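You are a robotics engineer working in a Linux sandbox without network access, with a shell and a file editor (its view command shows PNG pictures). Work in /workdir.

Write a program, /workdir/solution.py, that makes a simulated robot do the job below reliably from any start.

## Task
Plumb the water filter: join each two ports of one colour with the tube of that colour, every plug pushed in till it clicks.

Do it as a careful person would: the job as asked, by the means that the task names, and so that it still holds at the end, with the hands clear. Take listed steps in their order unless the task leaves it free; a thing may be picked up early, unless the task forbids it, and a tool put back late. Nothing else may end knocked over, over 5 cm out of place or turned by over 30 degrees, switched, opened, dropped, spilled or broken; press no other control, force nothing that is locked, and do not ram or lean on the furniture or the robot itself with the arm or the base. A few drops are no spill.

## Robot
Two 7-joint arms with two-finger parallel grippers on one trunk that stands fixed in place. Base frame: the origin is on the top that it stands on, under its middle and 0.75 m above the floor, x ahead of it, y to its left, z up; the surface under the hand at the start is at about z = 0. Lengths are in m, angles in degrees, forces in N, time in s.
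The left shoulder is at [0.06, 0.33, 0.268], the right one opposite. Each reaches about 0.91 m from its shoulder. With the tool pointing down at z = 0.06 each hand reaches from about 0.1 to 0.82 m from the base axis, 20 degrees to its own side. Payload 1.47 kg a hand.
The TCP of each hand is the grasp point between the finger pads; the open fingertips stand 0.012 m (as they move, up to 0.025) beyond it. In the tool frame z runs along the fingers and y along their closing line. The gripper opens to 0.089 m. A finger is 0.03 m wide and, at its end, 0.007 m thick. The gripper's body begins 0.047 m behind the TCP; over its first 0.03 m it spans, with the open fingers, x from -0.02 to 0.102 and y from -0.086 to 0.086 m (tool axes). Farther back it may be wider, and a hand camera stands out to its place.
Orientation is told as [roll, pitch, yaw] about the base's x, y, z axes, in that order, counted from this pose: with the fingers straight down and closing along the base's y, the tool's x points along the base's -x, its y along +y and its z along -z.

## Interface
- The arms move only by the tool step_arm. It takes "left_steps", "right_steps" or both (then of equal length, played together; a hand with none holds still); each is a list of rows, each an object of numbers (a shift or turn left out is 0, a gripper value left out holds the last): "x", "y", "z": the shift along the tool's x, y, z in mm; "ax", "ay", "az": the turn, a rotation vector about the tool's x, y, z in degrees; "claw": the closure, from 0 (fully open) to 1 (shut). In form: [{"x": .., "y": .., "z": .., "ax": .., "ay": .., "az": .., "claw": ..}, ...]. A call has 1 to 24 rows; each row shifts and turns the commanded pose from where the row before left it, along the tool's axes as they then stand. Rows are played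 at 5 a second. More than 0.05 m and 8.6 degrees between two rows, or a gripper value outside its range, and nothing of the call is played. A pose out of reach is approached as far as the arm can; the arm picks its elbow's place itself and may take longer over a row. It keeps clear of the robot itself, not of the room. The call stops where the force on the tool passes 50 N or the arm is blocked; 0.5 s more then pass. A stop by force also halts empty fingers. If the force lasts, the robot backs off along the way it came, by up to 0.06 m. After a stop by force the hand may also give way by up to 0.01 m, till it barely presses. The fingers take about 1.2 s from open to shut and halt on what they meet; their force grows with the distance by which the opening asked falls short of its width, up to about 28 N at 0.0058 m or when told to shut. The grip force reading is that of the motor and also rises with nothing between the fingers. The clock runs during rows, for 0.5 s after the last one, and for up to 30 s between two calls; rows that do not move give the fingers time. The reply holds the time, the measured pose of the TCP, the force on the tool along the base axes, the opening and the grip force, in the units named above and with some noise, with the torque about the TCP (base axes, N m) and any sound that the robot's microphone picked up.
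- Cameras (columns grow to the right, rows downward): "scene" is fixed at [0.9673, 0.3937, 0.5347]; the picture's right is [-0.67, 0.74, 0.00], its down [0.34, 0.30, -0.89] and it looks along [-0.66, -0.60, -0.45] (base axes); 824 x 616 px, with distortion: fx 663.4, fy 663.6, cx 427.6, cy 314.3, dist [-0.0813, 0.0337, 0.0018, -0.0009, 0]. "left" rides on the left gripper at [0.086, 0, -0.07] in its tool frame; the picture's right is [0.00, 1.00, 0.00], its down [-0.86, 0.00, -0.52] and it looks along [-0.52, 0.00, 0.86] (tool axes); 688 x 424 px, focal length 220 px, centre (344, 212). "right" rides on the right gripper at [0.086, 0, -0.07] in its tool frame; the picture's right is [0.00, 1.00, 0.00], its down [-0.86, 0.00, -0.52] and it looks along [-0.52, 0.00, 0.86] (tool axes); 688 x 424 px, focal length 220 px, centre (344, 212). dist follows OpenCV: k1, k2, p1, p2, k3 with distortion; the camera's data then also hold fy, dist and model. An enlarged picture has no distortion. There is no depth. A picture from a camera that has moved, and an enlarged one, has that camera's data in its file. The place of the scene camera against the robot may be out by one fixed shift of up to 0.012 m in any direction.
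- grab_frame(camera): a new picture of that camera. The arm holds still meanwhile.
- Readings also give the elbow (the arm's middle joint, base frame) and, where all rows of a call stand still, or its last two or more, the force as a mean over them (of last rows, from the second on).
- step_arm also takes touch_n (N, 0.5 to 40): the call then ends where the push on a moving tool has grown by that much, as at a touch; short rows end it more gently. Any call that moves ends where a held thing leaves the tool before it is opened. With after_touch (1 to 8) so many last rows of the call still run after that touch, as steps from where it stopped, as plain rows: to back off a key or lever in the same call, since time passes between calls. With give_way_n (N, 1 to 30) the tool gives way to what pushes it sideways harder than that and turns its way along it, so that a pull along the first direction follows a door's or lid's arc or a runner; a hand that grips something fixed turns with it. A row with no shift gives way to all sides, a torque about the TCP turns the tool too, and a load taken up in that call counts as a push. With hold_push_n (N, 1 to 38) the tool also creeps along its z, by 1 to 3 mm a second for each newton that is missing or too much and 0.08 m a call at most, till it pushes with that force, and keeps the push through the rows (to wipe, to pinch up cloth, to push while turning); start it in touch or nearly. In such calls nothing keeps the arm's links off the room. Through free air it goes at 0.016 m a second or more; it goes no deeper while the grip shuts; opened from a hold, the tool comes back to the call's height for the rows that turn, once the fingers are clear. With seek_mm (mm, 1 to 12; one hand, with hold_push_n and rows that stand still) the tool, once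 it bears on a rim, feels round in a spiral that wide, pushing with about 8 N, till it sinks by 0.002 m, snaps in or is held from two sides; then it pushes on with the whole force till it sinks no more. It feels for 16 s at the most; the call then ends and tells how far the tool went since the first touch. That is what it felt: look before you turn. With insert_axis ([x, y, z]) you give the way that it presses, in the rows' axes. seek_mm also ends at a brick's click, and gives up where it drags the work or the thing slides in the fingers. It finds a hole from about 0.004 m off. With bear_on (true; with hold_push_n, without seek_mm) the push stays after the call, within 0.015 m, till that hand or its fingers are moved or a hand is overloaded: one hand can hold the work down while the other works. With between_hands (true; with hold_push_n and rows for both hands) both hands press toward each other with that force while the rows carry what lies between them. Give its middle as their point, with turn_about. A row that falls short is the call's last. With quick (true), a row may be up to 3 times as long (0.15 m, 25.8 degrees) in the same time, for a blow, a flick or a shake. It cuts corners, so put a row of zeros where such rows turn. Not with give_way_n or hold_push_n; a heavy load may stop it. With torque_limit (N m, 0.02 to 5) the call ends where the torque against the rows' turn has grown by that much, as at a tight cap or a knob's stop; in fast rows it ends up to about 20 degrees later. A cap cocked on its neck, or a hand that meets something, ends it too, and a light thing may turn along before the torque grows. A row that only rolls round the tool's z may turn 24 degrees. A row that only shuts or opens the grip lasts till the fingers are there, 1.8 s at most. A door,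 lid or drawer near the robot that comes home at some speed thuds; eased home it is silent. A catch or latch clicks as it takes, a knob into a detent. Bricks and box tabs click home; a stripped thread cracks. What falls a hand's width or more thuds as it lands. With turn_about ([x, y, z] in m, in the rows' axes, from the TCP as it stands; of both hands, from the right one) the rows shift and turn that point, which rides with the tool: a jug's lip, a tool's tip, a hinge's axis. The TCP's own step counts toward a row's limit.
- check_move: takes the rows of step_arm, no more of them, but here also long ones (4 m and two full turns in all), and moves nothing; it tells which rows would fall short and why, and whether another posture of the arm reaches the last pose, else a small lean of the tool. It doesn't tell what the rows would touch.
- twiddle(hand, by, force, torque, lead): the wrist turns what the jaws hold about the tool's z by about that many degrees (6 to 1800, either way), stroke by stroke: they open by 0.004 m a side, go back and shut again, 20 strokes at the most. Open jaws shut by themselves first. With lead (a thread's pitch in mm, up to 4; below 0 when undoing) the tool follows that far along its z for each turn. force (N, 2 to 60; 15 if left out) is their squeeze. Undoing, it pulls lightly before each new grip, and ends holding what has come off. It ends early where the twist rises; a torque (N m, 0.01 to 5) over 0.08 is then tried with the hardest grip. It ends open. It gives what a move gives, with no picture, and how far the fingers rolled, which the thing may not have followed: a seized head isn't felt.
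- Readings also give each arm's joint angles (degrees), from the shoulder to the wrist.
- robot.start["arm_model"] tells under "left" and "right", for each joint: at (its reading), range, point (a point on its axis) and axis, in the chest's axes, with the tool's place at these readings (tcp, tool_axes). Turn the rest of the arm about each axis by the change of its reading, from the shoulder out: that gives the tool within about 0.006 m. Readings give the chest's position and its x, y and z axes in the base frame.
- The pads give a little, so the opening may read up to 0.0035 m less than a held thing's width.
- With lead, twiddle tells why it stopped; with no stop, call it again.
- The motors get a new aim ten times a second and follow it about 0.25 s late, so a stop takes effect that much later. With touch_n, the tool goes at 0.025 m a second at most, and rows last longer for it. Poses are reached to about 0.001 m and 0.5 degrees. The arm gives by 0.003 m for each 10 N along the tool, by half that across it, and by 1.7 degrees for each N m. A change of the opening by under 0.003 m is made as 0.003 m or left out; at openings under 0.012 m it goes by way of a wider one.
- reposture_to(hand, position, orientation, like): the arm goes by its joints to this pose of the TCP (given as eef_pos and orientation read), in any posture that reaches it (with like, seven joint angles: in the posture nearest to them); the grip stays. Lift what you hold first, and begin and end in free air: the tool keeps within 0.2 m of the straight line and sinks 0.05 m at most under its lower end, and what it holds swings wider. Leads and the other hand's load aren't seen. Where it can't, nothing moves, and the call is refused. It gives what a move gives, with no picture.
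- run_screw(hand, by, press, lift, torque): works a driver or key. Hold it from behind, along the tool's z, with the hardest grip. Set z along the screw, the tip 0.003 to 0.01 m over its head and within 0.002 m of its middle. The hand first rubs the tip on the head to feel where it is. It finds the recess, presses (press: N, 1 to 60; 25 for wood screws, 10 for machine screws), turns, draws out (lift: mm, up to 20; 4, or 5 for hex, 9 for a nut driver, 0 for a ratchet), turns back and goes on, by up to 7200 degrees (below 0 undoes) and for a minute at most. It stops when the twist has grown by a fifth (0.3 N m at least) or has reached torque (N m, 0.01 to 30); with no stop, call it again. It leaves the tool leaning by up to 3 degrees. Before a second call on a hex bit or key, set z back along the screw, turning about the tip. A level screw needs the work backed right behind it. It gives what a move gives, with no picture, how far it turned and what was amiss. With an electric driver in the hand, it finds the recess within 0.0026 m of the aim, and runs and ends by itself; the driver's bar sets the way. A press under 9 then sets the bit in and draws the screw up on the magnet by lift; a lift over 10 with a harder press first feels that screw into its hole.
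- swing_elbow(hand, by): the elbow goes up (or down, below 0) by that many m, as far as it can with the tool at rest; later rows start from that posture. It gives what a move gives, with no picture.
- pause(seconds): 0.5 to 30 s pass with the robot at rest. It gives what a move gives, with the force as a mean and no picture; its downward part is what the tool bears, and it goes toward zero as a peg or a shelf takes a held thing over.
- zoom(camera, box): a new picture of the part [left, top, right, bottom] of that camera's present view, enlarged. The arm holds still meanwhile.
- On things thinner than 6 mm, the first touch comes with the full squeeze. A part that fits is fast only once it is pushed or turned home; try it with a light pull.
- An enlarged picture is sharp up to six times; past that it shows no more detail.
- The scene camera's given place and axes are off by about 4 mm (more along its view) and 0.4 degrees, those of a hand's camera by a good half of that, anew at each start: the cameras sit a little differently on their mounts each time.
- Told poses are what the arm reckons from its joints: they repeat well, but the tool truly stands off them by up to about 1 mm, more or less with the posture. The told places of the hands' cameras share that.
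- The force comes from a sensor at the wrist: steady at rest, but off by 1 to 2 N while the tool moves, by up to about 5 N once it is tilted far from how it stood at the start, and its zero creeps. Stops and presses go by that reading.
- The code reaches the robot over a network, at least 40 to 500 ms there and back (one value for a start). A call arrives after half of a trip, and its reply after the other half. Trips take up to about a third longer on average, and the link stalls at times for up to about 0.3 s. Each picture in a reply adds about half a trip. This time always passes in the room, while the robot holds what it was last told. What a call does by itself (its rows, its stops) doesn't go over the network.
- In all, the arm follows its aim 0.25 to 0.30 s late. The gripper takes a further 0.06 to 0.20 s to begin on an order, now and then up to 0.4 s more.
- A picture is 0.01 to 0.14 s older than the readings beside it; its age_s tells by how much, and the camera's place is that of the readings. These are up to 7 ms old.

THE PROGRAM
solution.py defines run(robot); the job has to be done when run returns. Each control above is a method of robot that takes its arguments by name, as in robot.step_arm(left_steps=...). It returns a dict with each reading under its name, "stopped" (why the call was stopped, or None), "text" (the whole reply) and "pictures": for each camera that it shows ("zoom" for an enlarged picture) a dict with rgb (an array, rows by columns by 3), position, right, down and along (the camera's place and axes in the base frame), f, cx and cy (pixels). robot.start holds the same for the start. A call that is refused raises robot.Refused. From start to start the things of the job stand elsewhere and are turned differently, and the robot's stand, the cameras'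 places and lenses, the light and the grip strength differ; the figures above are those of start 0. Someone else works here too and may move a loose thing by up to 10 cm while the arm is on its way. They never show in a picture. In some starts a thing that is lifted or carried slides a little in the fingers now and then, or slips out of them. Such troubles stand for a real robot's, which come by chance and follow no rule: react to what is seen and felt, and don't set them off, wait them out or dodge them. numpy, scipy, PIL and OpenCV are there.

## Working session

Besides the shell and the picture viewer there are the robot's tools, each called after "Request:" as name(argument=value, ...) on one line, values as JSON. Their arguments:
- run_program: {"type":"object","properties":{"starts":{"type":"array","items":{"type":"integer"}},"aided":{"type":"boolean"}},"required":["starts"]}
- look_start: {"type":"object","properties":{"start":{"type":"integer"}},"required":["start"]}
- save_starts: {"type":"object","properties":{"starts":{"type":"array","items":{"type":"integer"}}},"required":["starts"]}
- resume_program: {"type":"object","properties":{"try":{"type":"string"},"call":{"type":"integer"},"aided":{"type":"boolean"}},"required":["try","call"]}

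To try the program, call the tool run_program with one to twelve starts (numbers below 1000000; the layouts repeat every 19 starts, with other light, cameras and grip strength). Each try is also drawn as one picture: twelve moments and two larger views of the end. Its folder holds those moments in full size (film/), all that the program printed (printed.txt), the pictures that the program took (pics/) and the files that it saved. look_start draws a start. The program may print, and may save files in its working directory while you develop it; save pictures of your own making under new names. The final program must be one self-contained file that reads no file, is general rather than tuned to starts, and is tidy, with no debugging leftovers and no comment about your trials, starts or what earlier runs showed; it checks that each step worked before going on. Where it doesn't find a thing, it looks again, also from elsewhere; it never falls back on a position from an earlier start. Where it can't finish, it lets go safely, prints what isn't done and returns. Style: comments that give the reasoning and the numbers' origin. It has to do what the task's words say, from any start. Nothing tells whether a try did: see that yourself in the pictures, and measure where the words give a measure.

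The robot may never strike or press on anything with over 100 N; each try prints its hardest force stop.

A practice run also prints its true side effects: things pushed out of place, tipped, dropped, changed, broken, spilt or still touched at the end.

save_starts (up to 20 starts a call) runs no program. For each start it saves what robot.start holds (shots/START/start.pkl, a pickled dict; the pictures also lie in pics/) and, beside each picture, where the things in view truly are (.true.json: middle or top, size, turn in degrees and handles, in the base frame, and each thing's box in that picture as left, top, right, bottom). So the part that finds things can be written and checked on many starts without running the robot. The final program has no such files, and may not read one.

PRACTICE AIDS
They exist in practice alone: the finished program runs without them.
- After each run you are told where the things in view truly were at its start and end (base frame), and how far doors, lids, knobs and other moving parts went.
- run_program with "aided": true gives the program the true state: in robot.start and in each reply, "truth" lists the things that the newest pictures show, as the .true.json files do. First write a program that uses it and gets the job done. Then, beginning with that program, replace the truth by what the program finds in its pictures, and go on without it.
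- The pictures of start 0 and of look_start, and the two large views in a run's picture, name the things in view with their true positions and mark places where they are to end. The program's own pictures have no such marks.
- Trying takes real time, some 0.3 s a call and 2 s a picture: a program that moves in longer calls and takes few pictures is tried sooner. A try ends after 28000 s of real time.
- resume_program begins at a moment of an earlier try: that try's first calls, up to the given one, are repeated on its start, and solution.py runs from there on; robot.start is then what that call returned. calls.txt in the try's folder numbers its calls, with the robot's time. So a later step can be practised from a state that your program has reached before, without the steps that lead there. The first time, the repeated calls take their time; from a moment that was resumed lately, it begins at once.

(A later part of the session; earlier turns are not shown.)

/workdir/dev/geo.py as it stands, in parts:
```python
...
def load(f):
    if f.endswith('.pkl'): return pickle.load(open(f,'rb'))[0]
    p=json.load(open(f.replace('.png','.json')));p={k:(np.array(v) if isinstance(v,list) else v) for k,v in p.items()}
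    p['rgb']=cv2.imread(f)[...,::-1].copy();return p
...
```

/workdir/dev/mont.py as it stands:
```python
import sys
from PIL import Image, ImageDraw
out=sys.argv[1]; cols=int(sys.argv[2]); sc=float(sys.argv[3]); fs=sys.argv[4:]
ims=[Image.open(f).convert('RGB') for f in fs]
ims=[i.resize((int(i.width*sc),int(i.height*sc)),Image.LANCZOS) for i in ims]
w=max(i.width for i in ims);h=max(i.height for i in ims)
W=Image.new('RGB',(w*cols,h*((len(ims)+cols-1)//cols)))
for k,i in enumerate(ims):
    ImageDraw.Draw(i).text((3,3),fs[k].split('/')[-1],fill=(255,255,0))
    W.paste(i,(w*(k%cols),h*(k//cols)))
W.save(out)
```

Request:
run_program(starts=[112,113,114,115,116,117,118,119,120,121,122,123])

```text
start 112: the program ran to its end; ended at 1292 s after 783 calls; force stops 0; side effects: none; picture: runs/030_start112/film.png
truly, at the start (base frame, m): green tube middle [0.572, -0.33, 0.004]; green plug middle [0.462, -0.316, 0.007], turned 67.0 degrees; green plug middle [0.486, -0.261, 0.007], turned 67.0 degrees; red tube middle [0.512, -0.149, 0.004]; red plug middle [0.409, -0.189, 0.007], turned 96.0 degrees; red plug middle [0.403, -0.129, 0.007], turned 96.0 degrees; orange tube middle [0.486, -0.002, 0.004]; orange plug middle [0.407, -0.078, 0.007], turned 119.0 degrees; orange plug middle [0.385, -0.035, 0.007], turned 125.0 degrees; blue tube middle [0.509, 0.09, 0.005]; blue plug middle [0.417, 0.14, 0.008], turned -102.0 degrees; blue plug middle [0.403, 0.114, 0.008], turned -117.0 degrees; yellow tube middle [0.5, 0.207, 0.004]; yellow plug middle [0.404, 0.155, 0.007], turned 103.0 degrees; yellow plug middle [0.39, 0.212, 0.007], turned 103.0 degrees; purple tube middle [0.518, 0.388, 0.004]
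truly, at the end (base frame, m): green tube middle [0.388, 0.032, 0.034]; green plug middle [0.295, -0.08, 0.042], turned 90.0 degrees; green plug middle [0.304, 0.151, 0.042], turned 86.0 degrees; red tube middle [0.401, 0.12, 0.03]; red plug middle [0.3, 0.036, 0.042], turned 89.0 degrees; red plug middle [0.307, 0.209, 0.042], turned 86.0 degrees; orange tube middle [0.38, -0.141, 0.034]; orange plug middle [0.288, -0.253, 0.042], turned 90.0 degrees; orange plug middle [0.297, -0.023, 0.042], turned 86.0 degrees; blue tube middle [0.394, 0.206, 0.032]; blue plug middle [0.311, 0.325, 0.042], turned -95.0 degrees; blue plug middle [0.302, 0.094, 0.042], turned -90.0 degrees; yellow tube middle [0.397, -0.172, 0.035]; yellow plug middle [0.291, -0.196, 0.042], turned 88.0 degrees; yellow plug middle [0.293, -0.138, 0.042], turned 88.0 degrees; purple tube middle [0.414, 0.322, 0.028]
Setback at 150 s: stopped in row 6 (left hand): the held thing left the tool; the commanded pose is now the measured one
Setback at 640 s: the stem went in, but no click was heard
Setback at 1048 s: stopped in row 6 (right hand): the held thing left the tool; the commanded pose is now the measured one
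All 12 plugs are in.

start 113: the program ran to its end; ended at 1265 s after 726 calls; force stops 0; side effects: none; picture: runs/030_start113/film.png
truly, at the start (base frame, m): green tube middle [0.56, -0.256, 0.004]; green plug middle [0.462, -0.307, 0.007], turned 102.0 degrees; green plug middle [0.45, -0.249, 0.007], turned 102.0 degrees; red tube middle [0.479, -0.129, 0.004]; red plug middle [0.394, -0.199, 0.007], turned 114.0 degrees; red plug middle [0.37, -0.144, 0.007], turned 114.0 degrees; orange tube middle [0.503, -0.061, 0.014]; orange plug middle [0.404, -0.072, 0.01], turned -69.0 degrees; orange plug middle [0.4, -0.048, 0.008], turned -112.0 degrees; blue tube middle [0.44, -0.012, 0.008]; blue plug middle [0.345, 0.045, 0.007], turned 42.0 degrees; blue plug middle [0.396, 0.092, 0.007], turned 39.0 degrees; yellow tube middle [0.503, 0.193, 0.004]; yellow plug middle [0.402, 0.148, 0.007], turned 98.0 degrees; yellow plug middle [0.394, 0.208, 0.007], turned 98.0 degrees; purple tube middle [0.478, 0.41, 0.004]
truly, at the end (base frame, m): green tube middle [0.383, -0.029, 0.035]; green plug middle [0.298, -0.146, 0.042], turned 94.0 degrees; green plug middle [0.292, 0.084, 0.042], turned 89.0 degrees; red tube middle [0.391, 0.059, 0.031]; red plug middle [0.295, -0.031, 0.042], turned 92.0 degrees; red plug middle [0.291, 0.142, 0.042], turned 90.0 degrees; orange tube middle [0.386, -0.202, 0.034]; orange plug middle [0.297, -0.09, 0.042], turned -91.0 degrees; orange plug middle [0.302, -0.32, 0.042], turned -86.0 degrees; blue tube middle [0.378, 0.145, 0.032]; blue plug middle [0.294, 0.027, 0.042], turned 94.0 degrees; blue plug middle [0.288, 0.258, 0.042], turned 89.0 degrees; yellow tube middle [0.405, -0.232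, 0.036]; yellow plug middle [0.301, -0.263, 0.042], turned 91.0 degrees; yellow plug middle [0.299, -0.205, 0.042], turned 91.0 degrees; purple tube middle [0.39, 0.26, 0.026]
All 12 plugs are in.

start 114: the program ran to its end; ended at 1057 s after 684 calls; force stops 0; side effects: none; picture: runs/030_start114/film.png
truly, at the start (base frame, m): green tube middle [0.634, -0.363, 0.003]; green plug middle [0.533, -0.409, 0.007], turned 99.0 degrees; green plug middle [0.524, -0.35, 0.007], turned 99.0 degrees; red tube middle [0.48, -0.38, 0.01]; red plug middle [0.383, -0.431, 0.007], turned 102.0 degrees; red plug middle [0.371, -0.372, 0.007], turned 102.0 degrees; orange tube middle [0.577, -0.219, 0.005]; orange plug middle [0.466, -0.215, 0.007], turned -75.0 degrees; orange plug middle [0.485, -0.284, 0.007], turned -71.0 degrees; blue tube middle [0.522, -0.081, 0.004]; blue plug middle [0.412, -0.067, 0.007], turned 66.0 degrees; blue plug middle [0.436, -0.011, 0.007], turned 67.0 degrees; yellow tube middle [0.579, 0.036, 0.004]; yellow plug middle [0.474, 0.014, 0.008], turned -63.0 degrees; yellow plug middle [0.488, -0.02, 0.009], turned -74.0 degrees; purple tube middle [0.5, 0.149, 0.004]
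truly, at the end (base frame, m): green tube middle [0.41, -0.211, 0.035]; green plug middle [0.326, -0.328, 0.042], turned 94.0 degrees; green plug middle [0.318, -0.098, 0.042], turned 90.0 degrees; red tube middle [0.417, -0.123, 0.033]; red plug middle [0.322, -0.213, 0.042], turned 93.0 degrees; red plug middle [0.316, -0.039, 0.042], turned 91.0 degrees; orange tube middle [0.415, -0.384, 0.036]; orange plug middle [0.324, -0.271, 0.042], turned -90.0 degrees; orange plug middle [0.332, -0.502, 0.042], turned -86.0 degrees; blue tube middle [0.403, -0.036, 0.035]; blue plug middle [0.32, -0.154, 0.042], turned 94.0 degrees; blue plug middle [0.312, 0.076, 0.042], turned 90.0 degrees; yellow tube middle [0.432, -0.412, 0.028]; yellow plug middle [0.328, -0.387, 0.042], turned -88.0 degrees; yellow plug middle [0.33, -0.445, 0.042], turned -88.0 degrees; purple tube middle [0.415, 0.079, 0.034]
All 12 plugs are in.

start 115: the program ran to its end; ended at 1262 s after 680 calls; force stops 0; side effects: none; picture: runs/030_start115/film.png
truly, at the start (base frame, m): green tube middle [0.472, -0.36, 0.004]; green plug middle [0.362, -0.374, 0.007], turned 81.0 degrees; green plug middle [0.371, -0.314, 0.007], turned 81.0 degrees; red tube middle [0.473, -0.252, 0.004]; red plug middle [0.365, -0.233, 0.007], turned 64.0 degrees; red plug middle [0.391, -0.179, 0.007], turned 64.0 degrees; orange tube middle [0.52, -0.061, 0.006]; orange plug middle [0.409, -0.061, 0.007], turned 76.0 degrees; orange plug middle [0.427, -0.006, 0.007], turned 76.0 degrees; blue tube middle [0.455, -0.018, 0.004]; blue plug middle [0.347, -0.039, 0.007], turned 85.0 degrees; blue plug middle [0.352, 0.021, 0.007], turned 85.0 degrees; yellow tube middle [0.502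, 0.224, 0.009]; yellow plug middle [0.47, 0.118, 0.008], turned 150.0 degrees; yellow plug middle [0.423, 0.15, 0.007], turned 150.0 degrees; purple tube middle [0.484, 0.242, 0.006]
truly, at the end (base frame, m): green tube middle [0.396, 0.018, 0.033]; green plug middle [0.306, -0.095, 0.042], turned 91.0 degrees; green plug middle [0.31, 0.136, 0.042], turned 87.0 degrees; red tube middle [0.407, 0.106, 0.03]; red plug middle [0.308, 0.02, 0.042], turned 90.0 degrees; red plug middle [0.311, 0.194, 0.042], turned 88.0 degrees; orange tube middle [0.392, -0.154, 0.033]; orange plug middle [0.303, -0.269, 0.042], turned 92.0 degrees; orange plug middle [0.307, -0.039, 0.042], turned 87.0 degrees; blue tube middle [0.398, 0.192, 0.032]; blue plug middle [0.309, 0.079, 0.042], turned 91.0 degrees; blue plug middle [0.313, 0.309, 0.042], turned 87.0 degrees; yellow tube middle [0.41, -0.188, 0.033]; yellow plug middle [0.304, -0.212, 0.042], turned 89.0 degrees; yellow plug middle [0.305, -0.154, 0.042], turned 89.0 degrees; purple tube middle [0.415, 0.307, 0.025]
All 12 plugs are in.

start 116: the program ran to its end; ended at 1242 s after 803 calls; force stops 0; side effects: none; picture: runs/030_start116/film.png
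truly, at the start (base frame, m): green tube middle [0.586, -0.145, 0.004]; green plug middle [0.475, -0.154, 0.007], turned 79.0 degrees; green plug middle [0.489, -0.091, 0.007], turned 77.0 degrees; red tube middle [0.474, -0.078, 0.005]; red plug middle [0.371, -0.095, 0.007], turned 91.0 degrees; red plug middle [0.37, -0.035, 0.007], turned 91.0 degrees; orange tube middle [0.53, 0.119, 0.004]; orange plug middle [0.422, 0.103, 0.007], turned 83.0 degrees; orange plug middle [0.429, 0.163, 0.007], turned 83.0 degrees; blue tube middle [0.465, 0.156, 0.006]; blue plug middle [0.357, 0.124, 0.007], turned 86.0 degrees; blue plug middle [0.362, 0.17, 0.007], turned 90.0 degrees; yellow tube middle [0.468, 0.239, 0.004]; yellow plug middle [0.36, 0.222, 0.007], turned 83.0 degrees; yellow plug middle [0.367, 0.282, 0.007], turned 83.0 degrees; purple tube middle [0.54, 0.33, 0.004]
truly, at the end (base frame, m): green tube middle [0.402, 0.056, 0.033]; green plug middle [0.319, -0.063, 0.042], turned 94.0 degrees; green plug middle [0.31, 0.167, 0.042], turned 90.0 degrees; red tube middle [0.408, 0.136, 0.03]; red plug middle [0.314, 0.052, 0.042], turned 94.0 degrees; red plug middle [0.307, 0.225, 0.042], turned 91.0 degrees; orange tube middle [0.409, -0.118, 0.033]; orange plug middle [0.326, -0.237, 0.042], turned 95.0 degrees; orange plug middle [0.317, -0.006, 0.042], turned 90.0 degrees; blue tube middle [0.394, 0.236, 0.032]; blue plug middle [0.312, 0.111, 0.042], turned 94.0 degrees; blue plug middle [0.303, 0.341, 0.042], turned 90.0 degrees; yellow tube middle [0.428, -0.147, 0.035]; yellow plug middle [0.324, -0.18, 0.042], turned 92.0 degrees; yellow plug middle [0.321, -0.122, 0.042], turned 93.0 degrees; purple tube middle [0.404, 0.344, 0.024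]
Setback at 1160 s: the stem went in, but no click was heard
All 12 plugs are in.

start 117: the program ran to its end; ended at 1199 s after 738 calls; force stops 0; side effects: none; picture: runs/030_start117/film.png
truly, at the start (base frame, m): green tube middle [0.578, -0.249, 0.003]; green plug middle [0.483, -0.307, 0.007], turned 106.0 degrees; green plug middle [0.467, -0.249, 0.007], turned 106.0 degrees; red tube middle [0.453, -0.125, 0.006]; red plug middle [0.362, -0.182, 0.007], turned 106.0 degrees; red plug middle [0.344, -0.14, 0.007], turned 111.0 degrees; orange tube middle [0.491, -0.085, 0.005]; orange plug middle [0.381, -0.089, 0.007], turned 76.0 degrees; orange plug middle [0.398, -0.024, 0.007], turned 73.0 degrees; blue tube middle [0.446, 0.065, 0.004]; blue plug middle [0.341, 0.031, 0.007], turned 92.0 degrees; blue plug middle [0.339, 0.091, 0.007], turned 92.0 degrees; yellow tube middle [0.49, 0.147, 0.004]; yellow plug middle [0.38, 0.144, 0.007], turned 76.0 degrees; yellow plug middle [0.395, 0.203, 0.007], turned 76.0 degrees; purple tube middle [0.497, 0.296, 0.004]
truly, at the end (base frame, m): green tube middle [0.389, -0.079, 0.033]; green plug middle [0.302, -0.196, 0.042], turned 93.0 degrees; green plug middle [0.299, 0.035, 0.042], turned 89.0 degrees; red tube middle [0.397, 0.008, 0.03]; red plug middle [0.3, -0.08, 0.042], turned 92.0 degrees; red plug middle [0.299, 0.093, 0.042], turned 89.0 degrees; orange tube middle [0.389, -0.253, 0.033]; orange plug middle [0.303, -0.37, 0.042], turned 93.0 degrees; orange plug middle [0.301, -0.139, 0.042], turned 89.0 degrees; blue tube middle [0.386, 0.094, 0.032]; blue plug middle [0.3, -0.022, 0.042], turned 93.0 degrees; blue plug middle [0.298, 0.209, 0.042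], turned 88.0 degrees; yellow tube middle [0.408, -0.284, 0.034]; yellow plug middle [0.302, -0.313, 0.042], turned 90.0 degrees; yellow plug middle [0.302, -0.255, 0.042], turned 90.0 degrees; purple tube middle [0.4, 0.209, 0.025]
Setback at 743 s: the stem went in, but no click was heard
All 12 plugs are in.

start 118: the program ran to its end; ended at 1332 s after 804 calls; force stops 0; side effects: none; picture: runs/030_start118/film.png
truly, at the start (base frame, m): green tube middle [0.527, -0.286, 0.005]; green plug middle [0.415, -0.279, 0.007], turned 71.0 degrees; green plug middle [0.44, -0.219, 0.007], turned 69.0 degrees; red tube middle [0.436, -0.215, 0.004]; red plug middle [0.328, -0.235, 0.007], turned 84.0 degrees; red plug middle [0.333, -0.175, 0.007], turned 84.0 degrees; orange tube middle [0.426, -0.104, 0.004]; orange plug middle [0.32, -0.134, 0.007], turned 90.0 degrees; orange plug middle [0.32, -0.074, 0.007], turned 90.0 degrees; blue tube middle [0.439, 0.004, 0.004]; blue plug middle [0.331, 0.026, 0.007], turned 63.0 degrees; blue plug middle [0.359, 0.079, 0.007], turned 63.0 degrees; yellow tube middle [0.489, 0.172, 0.004]; yellow plug middle [0.38, 0.184, 0.007], turned 68.0 degrees; yellow plug middle [0.402, 0.24, 0.007], turned 68.0 degrees; purple tube middle [0.455, 0.298, 0.004]
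truly, at the end (base frame, m): green tube middle [0.34, 0.041, 0.033]; green plug middle [0.242, -0.066, 0.042], turned 88.0 degrees; green plug middle [0.261, 0.163, 0.042], turned 83.0 degrees; red tube middle [0.357, 0.127, 0.031]; red plug middle [0.252, 0.049, 0.042], turned 87.0 degrees; red plug middle [0.267, 0.221, 0.042], turned 83.0 degrees; orange tube middle [0.325, -0.131, 0.033]; orange plug middle [0.229, -0.24, 0.042], turned 88.0 degrees; orange plug middle [0.247, -0.01, 0.042], turned 83.0 degrees; blue tube middle [0.353, 0.214, 0.032]; blue plug middle [0.257, 0.107, 0.042], turned 88.0 degrees; blue plug middle [0.276, 0.337, 0.042], turned 83.0 degrees; yellow tube middle [0.34, -0.163, 0.034]; yellow plug middle [0.233, -0.183, 0.042], turned 85.0 degrees; yellow plug middle [0.237, -0.125, 0.042], turned 85.0 degrees; purple tube middle [0.377, 0.328, 0.025]
Setback at 884 s: the plug has slid in the fingers
Setback at 906 s: something is in the way
All 12 plugs are in.

start 119: the program ran to its end; ended at 1102 s after 682 calls; force stops 0; side effects: none; picture: runs/030_start119/film.png
truly, at the start (base frame, m): green tube middle [0.482, -0.237, 0.004]; green plug middle [0.371, -0.238, 0.007], turned 74.0 degrees; green plug middle [0.387, -0.18, 0.007], turned 74.0 degrees; red tube middle [0.474, -0.081, 0.004]; red plug middle [0.372, -0.122, 0.007], turned 96.0 degrees; red plug middle [0.366, -0.062, 0.007], turned 96.0 degrees; orange tube middle [0.516, 0.049, 0.004]; orange plug middle [0.419, -0.001, 0.007], turned 102.0 degrees; orange plug middle [0.406, 0.058, 0.007], turned 102.0 degrees; blue tube middle [0.475, 0.17, 0.004]; blue plug middle [0.367, 0.15, 0.007], turned 85.0 degrees; blue plug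 middle [0.372, 0.21, 0.007], turned 85.0 degrees; yellow tube middle [0.501, 0.285, 0.004]; yellow plug middle [0.399, 0.245, 0.007], turned 96.0 degrees; yellow plug middle [0.393, 0.305, 0.007], turned 96.0 degrees; purple tube middle [0.53, 0.455, 0.004]
truly, at the end (base frame, m): green tube middle [0.388, 0.012, 0.03]; green plug middle [0.292, -0.095, 0.042], turned 88.0 degrees; green plug middle [0.31, 0.135, 0.042], turned 83.0 degrees; red tube middle [0.404, 0.098, 0.024]; red plug middle [0.301, 0.02, 0.042], turned 87.0 degrees; red plug middle [0.315, 0.193, 0.042], turned 84.0 degrees; orange tube middle [0.374, -0.16, 0.033]; orange plug middle [0.278, -0.269, 0.042], turned 88.0 degrees; orange plug middle [0.296, -0.039, 0.042], turned 83.0 degrees; blue tube middle [0.402, 0.186, 0.034]; blue plug middle [0.305, 0.078, 0.042], turned 87.0 degrees; blue plug middle [0.324, 0.308, 0.042], turned 83.0 degrees; yellow tube middle [0.39, -0.192, 0.034]; yellow plug middle [0.283, -0.211, 0.042], turned 85.0 degrees; yellow plug middle [0.287, -0.154, 0.042], turned 85.0 degrees; purple tube middle [0.427, 0.299, 0.034]
All 12 plugs are in.

start 120: the program ran to its end; ended at 1177 s after 761 calls; force stops 0; side effects: none; picture: runs/030_start120/film.png
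truly, at the start (base frame, m): green tube middle [0.463, -0.232, 0.004]; green plug middle [0.377, -0.3, 0.007], turned 113.0 degrees; green plug middle [0.354, -0.245, 0.007], turned 113.0 degrees; red tube middle [0.489, -0.083, 0.004]; red plug middle [0.394, -0.14, 0.007], turned 105.0 degrees; red plug middle [0.378, -0.083, 0.007], turned 105.0 degrees; orange tube middle [0.523, -0.001, 0.004]; orange plug middle [0.416, -0.025, 0.007], turned 87.0 degrees; orange plug middle [0.42, 0.035, 0.007], turned 87.0 degrees; blue tube middle [0.486, 0.132, 0.004]; blue plug middle [0.383, 0.093, 0.007], turned 95.0 degrees; blue plug middle [0.378, 0.153, 0.007], turned 95.0 degrees; yellow tube middle [0.464, 0.265, 0.004]; yellow plug middle [0.362, 0.239, 0.007], turned 89.0 degrees; yellow plug middle [0.358, 0.264, 0.007], turned 106.0 degrees; purple tube middle [0.511, 0.355, 0.007]
truly, at the end (base frame, m): green tube middle [0.376, 0.057, 0.034]; green plug middle [0.281, -0.053, 0.042], turned 89.0 degrees; green plug middle [0.295, 0.178, 0.042], turned 84.0 degrees; red tube middle [0.391, 0.145, 0.031]; red plug middle [0.288, 0.063, 0.042], turned 88.0 degrees; red plug middle [0.298, 0.236, 0.042], turned 85.0 degrees; orange tube middle [0.365, -0.116, 0.033]; orange plug middle [0.271, -0.226, 0.042], turned 89.0 degrees; orange plug middle [0.284, 0.004, 0.042], turned 85.0 degrees; blue tube middle [0.385, 0.231, 0.034]; blue plug middle [0.291, 0.121, 0.042], turned 89.0 degrees; blue plug middle [0.305, 0.352, 0.042], turned 84.0 degrees; yellow tube middle [0.381, -0.147, 0.034]; yellow plug middle [0.274, -0.169, 0.042], turned 87.0 degrees; yellow plug middle [0.277, -0.111, 0.042], turned 87.0 degrees; purple tube middle [0.407, 0.346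, 0.028]
Setback at 402 s: the tube slipped from the fingers
All 12 plugs are in.

start 121: the program ran to its end; ended at 1166 s after 692 calls; force stops 0; side effects: none; picture: runs/030_start121/film.png
truly, at the start (base frame, m): green tube middle [0.524, -0.262, 0.004]; green plug middle [0.417, -0.236, 0.007], turned 60.0 degrees; green plug middle [0.447, -0.184, 0.007], turned 60.0 degrees; red tube middle [0.532, -0.044, 0.004]; red plug middle [0.45, -0.118, 0.007], turned 116.0 degrees; red plug middle [0.424, -0.064, 0.007], turned 116.0 degrees; orange tube middle [0.446, 0.118, 0.01]; orange plug middle [0.498, 0.023, 0.007], turned -165.0 degrees; orange plug middle [0.464, 0.016, 0.007], turned -153.0 degrees; blue tube middle [0.469, 0.138, 0.004]; blue plug middle [0.362, 0.161, 0.007], turned 63.0 degrees; blue plug middle [0.382, 0.199, 0.007], turned 71.0 degrees; yellow tube middle [0.517, 0.257, 0.004]; yellow plug middle [0.408, 0.243, 0.007], turned 82.0 degrees; yellow plug middle [0.416, 0.302, 0.007], turned 82.0 degrees; purple tube middle [0.481, 0.412, 0.004]
truly, at the end (base frame, m): green tube middle [0.414, 0.053, 0.033]; green plug middle [0.326, -0.062, 0.042], turned 93.0 degrees; green plug middle [0.325, 0.168, 0.042], turned 88.0 degrees; red tube middle [0.423, 0.141, 0.03]; red plug middle [0.326, 0.053, 0.042], turned 91.0 degrees; red plug middle [0.325, 0.227, 0.042], turned 89.0 degrees; orange tube middle [0.414, -0.12, 0.033]; orange plug middle [0.327, -0.236, 0.042], turned 92.0 degrees; orange plug middle [0.326, -0.006, 0.042], turned 89.0 degrees; blue tube middle [0.412, 0.227, 0.032]; blue plug middle [0.325, 0.112, 0.042], turned 92.0 degrees; blue plug middle [0.324, 0.342, 0.042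], turned 88.0 degrees; yellow tube middle [0.432, -0.151, 0.034]; yellow plug middle [0.327, -0.179, 0.042], turned 90.0 degrees; yellow plug middle [0.327, -0.121, 0.042], turned 90.0 degrees; purple tube middle [0.427, 0.343, 0.025]
All 12 plugs are in.

start 122: the program ran to its end; ended at 1193 s after 745 calls; force stops 0; side effects: none; picture: runs/030_start122/film.png
truly, at the start (base frame, m): green tube middle [0.532, -0.287, 0.004]; green plug middle [0.427, -0.252, 0.007], turned 55.0 degrees; green plug middle [0.461, -0.202, 0.007], turned 55.0 degrees; red tube middle [0.588, -0.013, 0.004]; red plug middle [0.478, -0.034, 0.007], turned 85.0 degrees; red plug middle [0.485, 0.027, 0.007], turned 85.0 degrees; orange tube middle [0.492, 0.019, 0.013]; orange plug middle [0.391, -0.017, 0.007], turned 78.0 degrees; orange plug middle [0.404, 0.041, 0.007], turned 78.0 degrees; blue tube middle [0.505, 0.138, 0.007]; blue plug middle [0.404, 0.119, 0.009], turned -69.0 degrees; blue plug middle [0.403, 0.146, 0.009], turned -106.0 degrees; yellow tube middle [0.494, 0.247, 0.004]; yellow plug middle [0.395, 0.286, 0.007], turned 52.0 degrees; yellow plug middle [0.418, 0.325, 0.007], turned 59.0 degrees; purple tube middle [0.467, 0.399, 0.004]
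truly, at the end (base frame, m): green tube middle [0.41, 0.042, 0.033]; green plug middle [0.32, -0.072, 0.042], turned 92.0 degrees; green plug middle [0.324, 0.159, 0.042], turned 87.0 degrees; red tube middle [0.421, 0.13, 0.03]; red plug middle [0.322, 0.044, 0.042], turned 91.0 degrees; red plug middle [0.325, 0.217, 0.042], turned 88.0 degrees; orange tube middle [0.401, -0.129, 0.032]; orange plug middle [0.318, -0.246, 0.042], turned 91.0 degrees; orange plug middle [0.321, -0.015, 0.042], turned 87.0 degrees; blue tube middle [0.411, 0.217, 0.033]; blue plug middle [0.326, 0.333, 0.042], turned -93.0 degrees; blue plug middle [0.323, 0.102, 0.042], turned -89.0 degrees; yellow tube middle [0.424, -0.161, 0.039]; yellow plug middle [0.318, -0.188, 0.042], turned 89.0 degrees; yellow plug middle [0.319, -0.13, 0.042], turned 89.0 degrees; purple tube middle [0.429, 0.332, 0.027]
All 12 plugs are in.

start 123: the program ran to its end; ended at 1436 s after 737 calls; force stops 0; side effects: none; picture: runs/030_start123/film.png
truly, at the start (base frame, m): green tube middle [0.559, -0.425, 0.004]; green plug middle [0.45, -0.436, 0.007], turned 80.0 degrees; green plug middle [0.46, -0.377, 0.007], turned 80.0 degrees; red tube middle [0.5, -0.292, 0.004]; red plug middle [0.4, -0.338, 0.007], turned 99.0 degrees; red plug middle [0.391, -0.278, 0.007], turned 99.0 degrees; orange tube middle [0.502, -0.193, 0.004]; orange plug middle [0.393, -0.207, 0.007], turned 81.0 degrees; orange plug middle [0.402, -0.148, 0.007], turned 81.0 degrees; blue tube middle [0.516, -0.062, 0.004]; blue plug middle [0.413, -0.102, 0.007], turned 96.0 degrees; blue plug middle [0.407, -0.043, 0.007], turned 96.0 degrees; yellow tube middle [0.544, 0.037, 0.004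]; yellow plug middle [0.436, 0.019, 0.007], turned 83.0 degrees; yellow plug middle [0.443, 0.079, 0.007], turned 84.0 degrees; purple tube middle [0.511, 0.194, 0.004]
truly, at the end (base frame, m): green tube middle [0.391, -0.111, 0.033]; green plug middle [0.296, -0.221, 0.042], turned 88.0 degrees; green plug middle [0.311, 0.009, 0.042], turned 84.0 degrees; red tube middle [0.406, -0.024, 0.03]; red plug middle [0.303, -0.106, 0.042], turned 87.0 degrees; red plug middle [0.314, 0.067, 0.042], turned 85.0 degrees; orange tube middle [0.379, -0.285, 0.033]; orange plug middle [0.285, -0.395, 0.042], turned 88.0 degrees; orange plug middle [0.3, -0.164, 0.042], turned 85.0 degrees; blue tube middle [0.402, 0.062, 0.032]; blue plug middle [0.307, -0.047, 0.042], turned 88.0 degrees; blue plug middle [0.322, 0.183, 0.042], turned 84.0 degrees; yellow tube middle [0.395, -0.317, 0.034]; yellow plug middle [0.289, -0.338, 0.042], turned 86.0 degrees; yellow plug middle [0.292, -0.28, 0.042], turned 86.0 degrees; purple tube middle [0.424, 0.176, 0.025]
All 12 plugs are in.
```

```bash
cd /workdir; md5sum solution.py dev/final_030.py; ls runs/030_start112; head -5 runs/030_start112/calls.txt | cut -c1-300; for s in $(seq 112 123); do echo "$s: clicks $(grep -c -i -E 'click|snap' runs/030_start$s/calls.txt) | $(tr '\n' '|' < runs/030_start$s/printed.txt | cut -c1-260)"; done; python3 dev/mont.py /tmp/m139.png 3 0.9 runs/030_start11[2-7]/film/11_*; python3 dev/mont.py /tmp/m140.png 3 0.9 runs/030_start11[89]/film/11_* runs/030_start12[0-3]/film/11_*
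```

```text
7b45a6f3742dd34186825c429ed6161f  solution.py
7b45a6f3742dd34186825c429ed6161f  dev/final_030.py
calls.txt
film
film.png
pics
printed.txt
solution.py
1 0.1 s grab_frame
2 7.3 s step_arm
3 8.2 s step_arm
4 8.4 s zoom
5 8.9 s zoom
112: clicks 0 | Setback at 150 s: stopped in row 6 (left hand): the held thing left the tool; the commanded pose is now the measured one|Setback at 640 s: the stem went in, but no click was heard|Setback at 1048 s: stopped in row 6 (right hand): the held thing left the tool; 
113: clicks 0 | All 12 plugs are in.|
114: clicks 0 | All 12 plugs are in.|
115: clicks 0 | All 12 plugs are in.|
116: clicks 0 | Setback at 1160 s: the stem went in, but no click was heard|All 12 plugs are in.|
117: clicks 0 | Setback at 743 s: the stem went in, but no click was heard|All 12 plugs are in.|
118: clicks 0 | Setback at 884 s: the plug has slid in the fingers|Setback at 906 s: something is in the way|All 12 plugs are in.|
119: clicks 0 | All 12 plugs are in.|
120: clicks 0 | Setback at 402 s: the tube slipped from the fingers|All 12 plugs are in.|
121: clicks 0 | All 12 plugs are in.|
122: clicks 0 | All 12 plugs are in.|
123: clicks 0 | All 12 plugs are in.|
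```

View /tmp/m139.png

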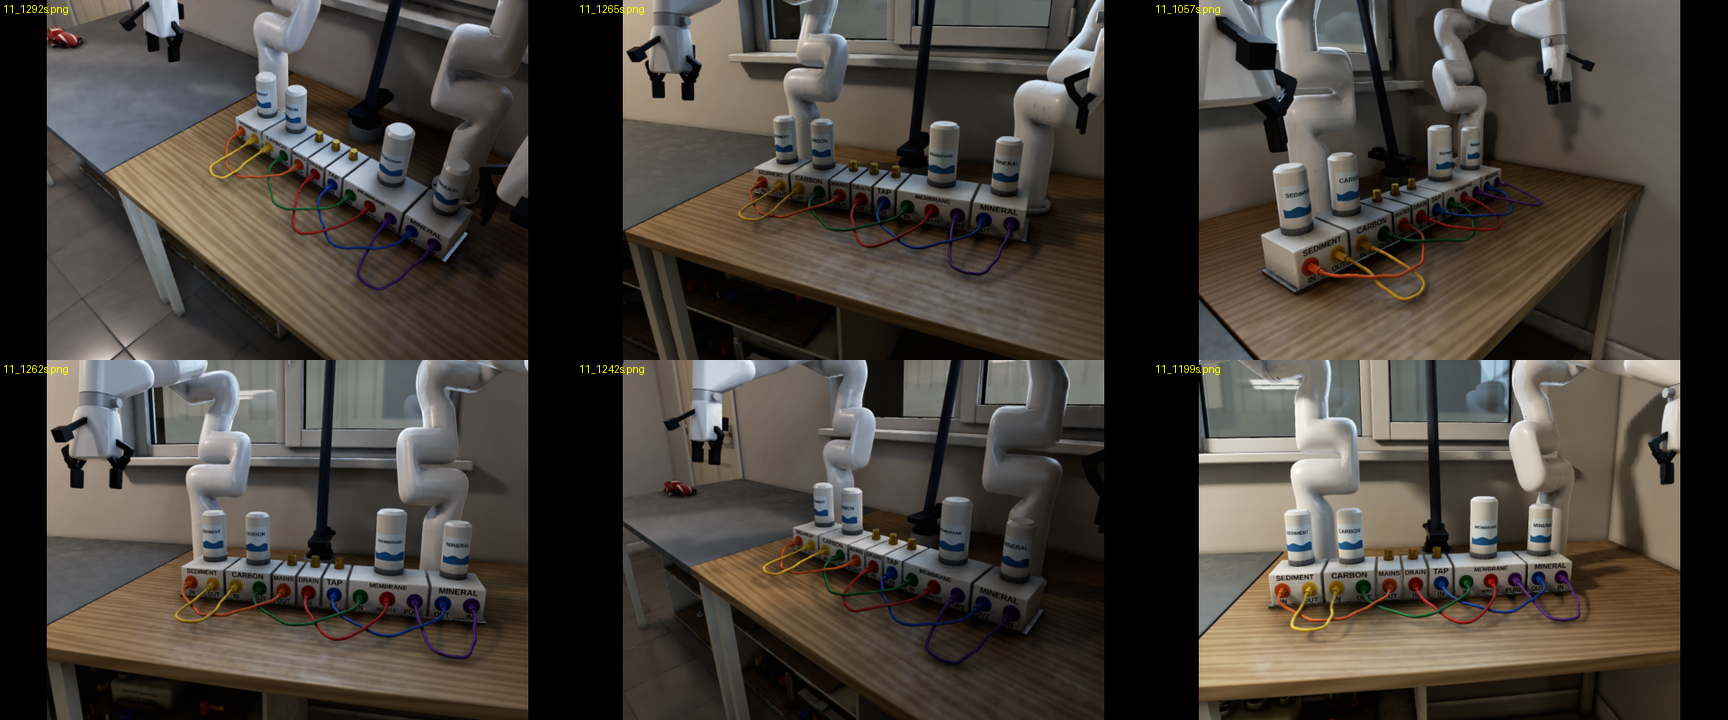

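View /tmp/m140.png

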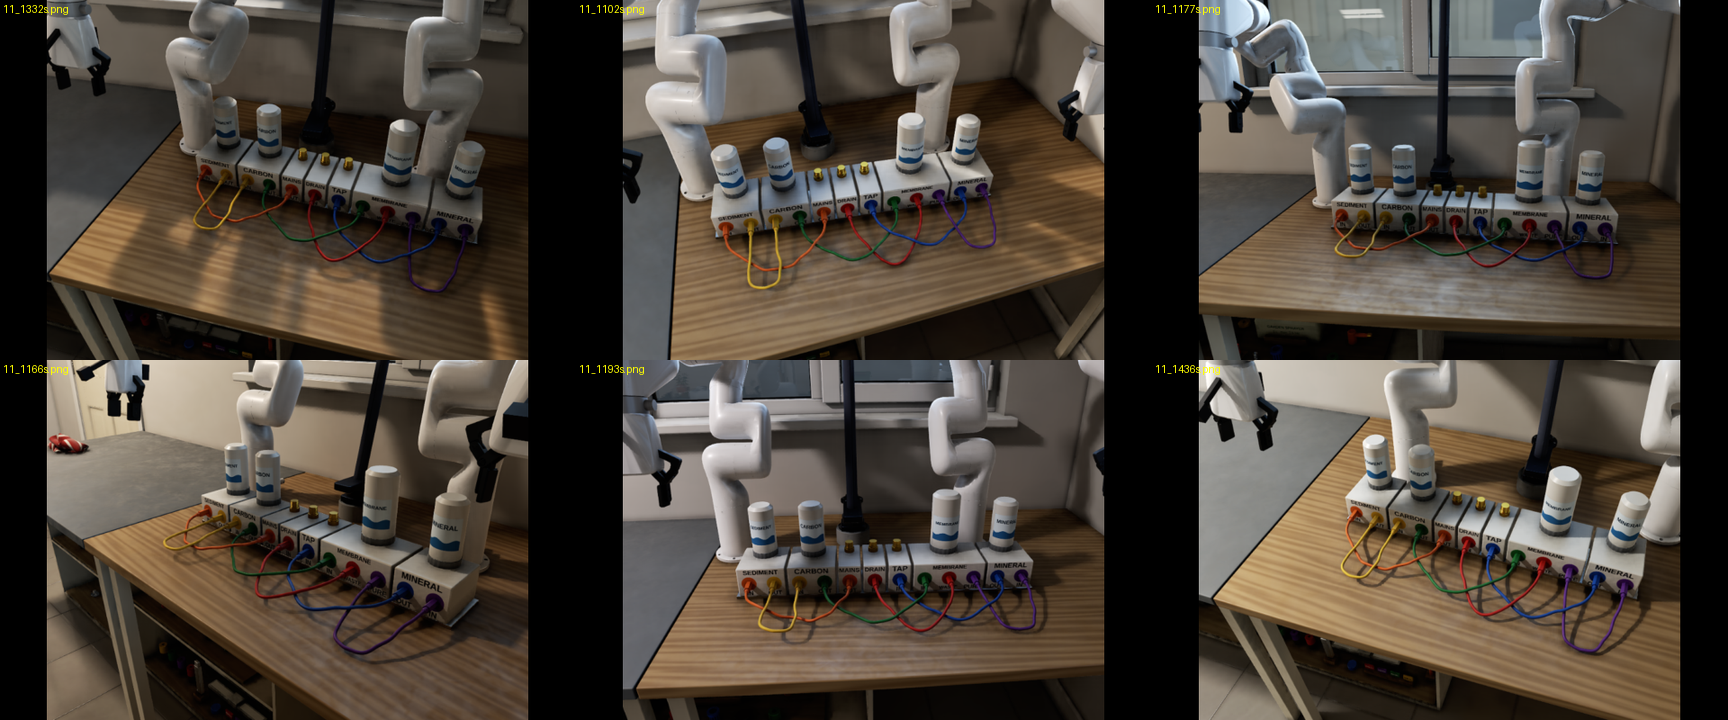

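```bash
cd /workdir; python3 - <<'E'
import numpy as np
D={112:[(0.295,-0.08),(0.304,0.151),(0.3,0.036),(0.307,0.209),(0.288,-0.253),(0.297,-0.023),(0.311,0.325),(0.302,0.094),(0.291,-0.196),(0.293,-0.138)],
116:[(0.319,-0.063),(0.31,0.167),(0.314,0.052),(0.307,0.225),(0.326,-0.237),(0.317,-0.006),(0.312,0.111),(0.303,0.341),(0.324,-0.18),(0.321,-0.122)],
117:[(0.302,-0.196),(0.299,0.035),(0.3,-0.08),(0.299,0.093),(0.303,-0.37),(0.301,-0.139),(0.3,-0.022),(0.298,0.209),(0.302,-0.313),(0.302,-0.255)],
118:[(0.242,-0.066),(0.261,0.163),(0.252,0.049),(0.267,0.221),(0.229,-0.24),(0.247,-0.01),(0.257,0.107),(0.276,0.337),(0.233,-0.183),(0.237,-0.125)]}
for s,p in D.items():
    p=np.array(p); c=np.polyfit(p[:,1],p[:,0],1); print(s,np.round((p[:,0]-np.polyval(c,p[:,1]))*1000,1))
E
for s in 112 116 117 118; do echo $s; ls runs/030_start$s/pics/*.png | tail -3; done
awk '$2>870 && $2<925' runs/030_start118/calls.txt | cut -c1-200
python3 dev/mont.py /tmp/m141.png 2 1.2 $(for s in 112 116 117; do ls runs/030_start$s/pics/*.png | tail -2; done)
```

```text
112 [-0.1 -0.3  0.3  0.4 -0.3 -0.4 -0.2 -0.   0.4  0.1]
116 [ 0.   0.3 -0.4 -0.4  0.   0.3  0.   0.3  0.3 -0.4]
117 [ 0.6 -0.4 -0.4  0.1  0.1  0.1  0.1  0.1 -0.4  0.1]
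118 [-0.5 -0.5 -0.1  0.7  0.9 -0.2  0.1  0.1  0.1 -0.7]
112
runs/030_start112/pics/840_zoom.png
runs/030_start112/pics/842_zoom.png
runs/030_start112/pics/843_zoom.png
116
runs/030_start116/pics/858_zoom.png
runs/030_start116/pics/860_zoom.png
runs/030_start116/pics/861_zoom.png
117
runs/030_start117/pics/792_zoom.png
runs/030_start117/pics/794_zoom.png
runs/030_start117/pics/795_zoom.png
118
runs/030_start118/pics/861_zoom.png
runs/030_start118/pics/863_zoom.png
runs/030_start118/pics/864_zoom.png
504 870.9 s step_arm
505 871.1 s grab_frame
506 873.1 s step_arm
507 873.3 s grab_frame
508 873.8 s zoom
509 875.6 s step_arm
510 878.7 s step_arm
511 883.1 s step_arm
512 884.2 s step_arm
513 886.1 s step_arm
514 888.0 s step_arm
515 889.5 s step_arm
516 891.9 s step_arm
517 892.1 s zoom
518 892.5 s zoom
519 895.3 s step_arm
520 895.5 s zoom
521 896.0 s zoom
522 897.2 s check_move
523 898.9 s step_arm
524 902.8 s step_arm
525 902.9 s zoom
526 904.3 s step_arm
527 904.5 s zoom
528 906.5 s step_arm
529 907.8 s step_arm
530 910.1 s step_arm
531 912.0 s step_arm
532 913.5 s step_arm
533 915.9 s step_arm
534 916.1 s zoom
535 916.6 s zoom
536 920.2 s step_arm
537 921.3 s swing_elbow
538 921.5 s zoom
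539 921.9 s zoom
540 923.1 s check_move
```

View /tmp/m141.png

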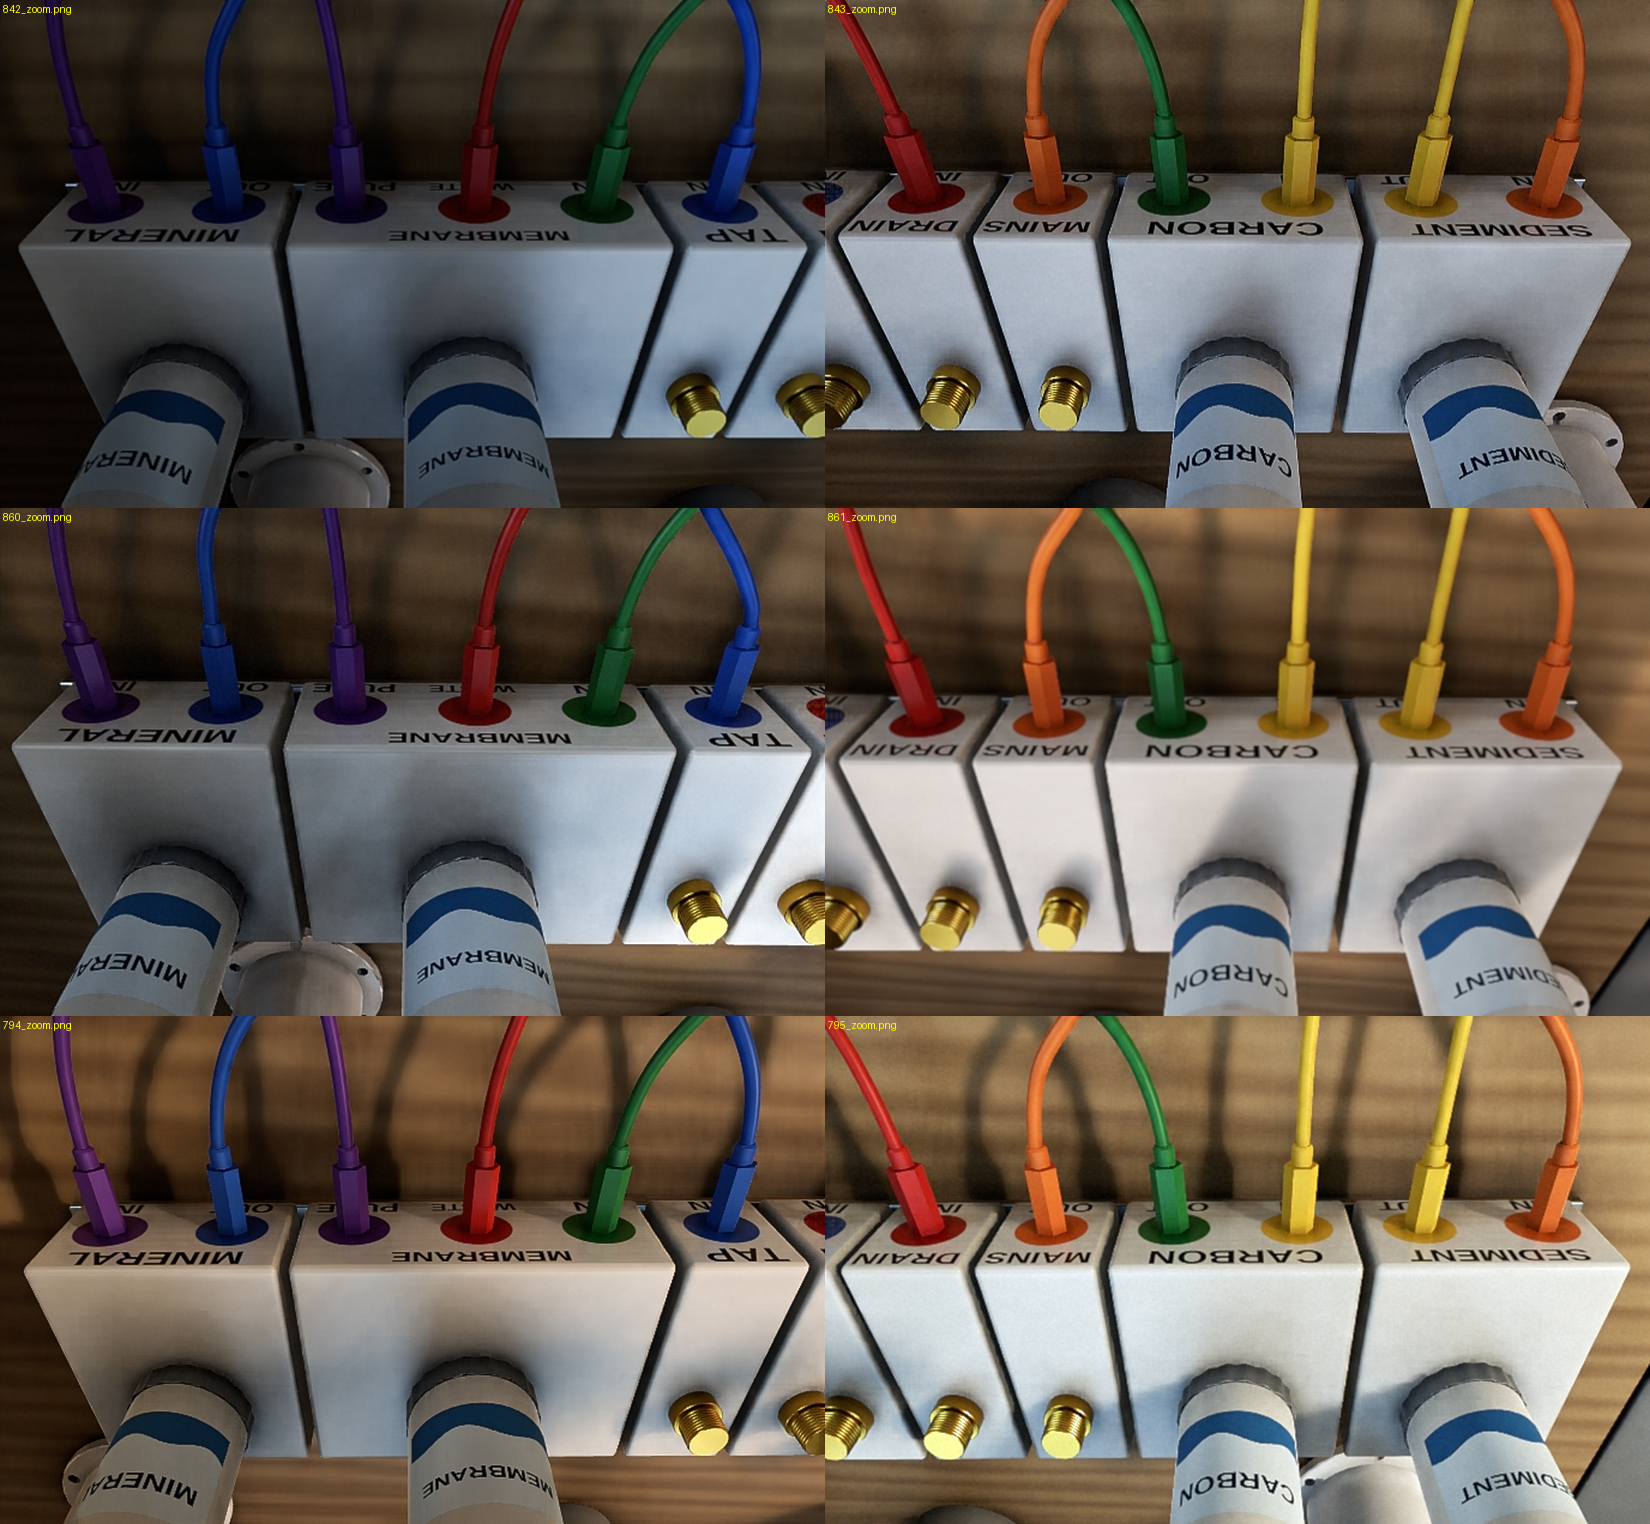

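```bash
cd /workdir; ls runs/030_start118/film; python3 - <<'E'
import json,glob,os
for f in sorted(glob.glob('runs/030_start118/pics/*.json')):
    n=int(os.path.basename(f)[:3])
    if 530<=n<=590:
        d=json.load(open(f)); print(os.path.basename(f), {k:d[k] for k in d if k in('time_s','position','clock')})
E
cat runs/030_start118/pics/861_zoom.json | head -40 | tr -d '\n ' | cut -c1-500
```

```text
00_0s.png
01_44s.png
02_89s.png
03_144s.png
04_201s.png
05_317s.png
06_433s.png
07_644s.png
08_753s.png
09_930s.png
10_1088s.png
11_1332s.png
541_zoom.json {'position': [0.4718, 0.2488, 0.3747]}
542_zoom.json {'position': [0.4725, -0.0706, 0.3742]}
544_zoom.json {'position': [0.4722, 0.548, 0.3741]}
545_zoom.json {'position': [0.4731, -0.3703, 0.3742]}
549_zoom.json {'position': [0.4184, -0.0189, 0.1573]}
551_zoom.json {'position': [0.42, 0.0253, 0.1577]}
558_left.json {'position': [0.4258, 0.175, 0.1611]}
560_left.json {'position': [0.425, 0.1741, 0.1201]}
561_zoom.json {'position': [0.4251, 0.1741, 0.1202]}
571_zoom.json {'position': [0.5123, 0.2867, 0.3762]}
572_zoom.json {'position': [0.5135, -0.1106, 0.3739]}
574_zoom.json {'position': [0.5138, 0.5664, 0.3758]}
575_zoom.json {'position': [0.5142, -0.4112, 0.3734]}
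579_zoom.json {'position': [0.4165, -0.0193, 0.1543]}
581_zoom.json {'position': [0.4179, 0.0235, 0.1579]}
588_zoom.json {'position': [0.4538, 0.3262, 0.3757]}
589_zoom.json {'position': [0.4539, -0.1495, 0.3744]}
{"position":[0.374,-0.4723,0.3738],"right":[-0.0829,-0.9965,0.0012],"down":[-0.9303,0.0778,0.3585],"along":[-0.3574,0.0286,-0.9336],"f":337.4,"cx":344.0,"cy":318.0,"age_s":0.094}
```

```bash
cd /workdir; P=runs/030_start118/pics; ls $P/*.png | awk -F/ '{n=substr($NF,1,3)+0; if(n>=586&&n<=615)printf "%s ",$NF}'; python3 dev/mont.py /tmp/m142.png 3 0.85 $P/549_zoom.png $P/560_left.png $P/561_zoom.png $P/571_zoom.png $P/579_zoom.png $P/581_zoom.png $P/588_zoom.png $P/589_zoom.png runs/030_start118/film/09_930s.png
```

```text
588_zoom.png 589_zoom.png 592_zoom.png 593_zoom.png 597_zoom.png 600_zoom.png 614_zoom.png 615_zoom.png 
```

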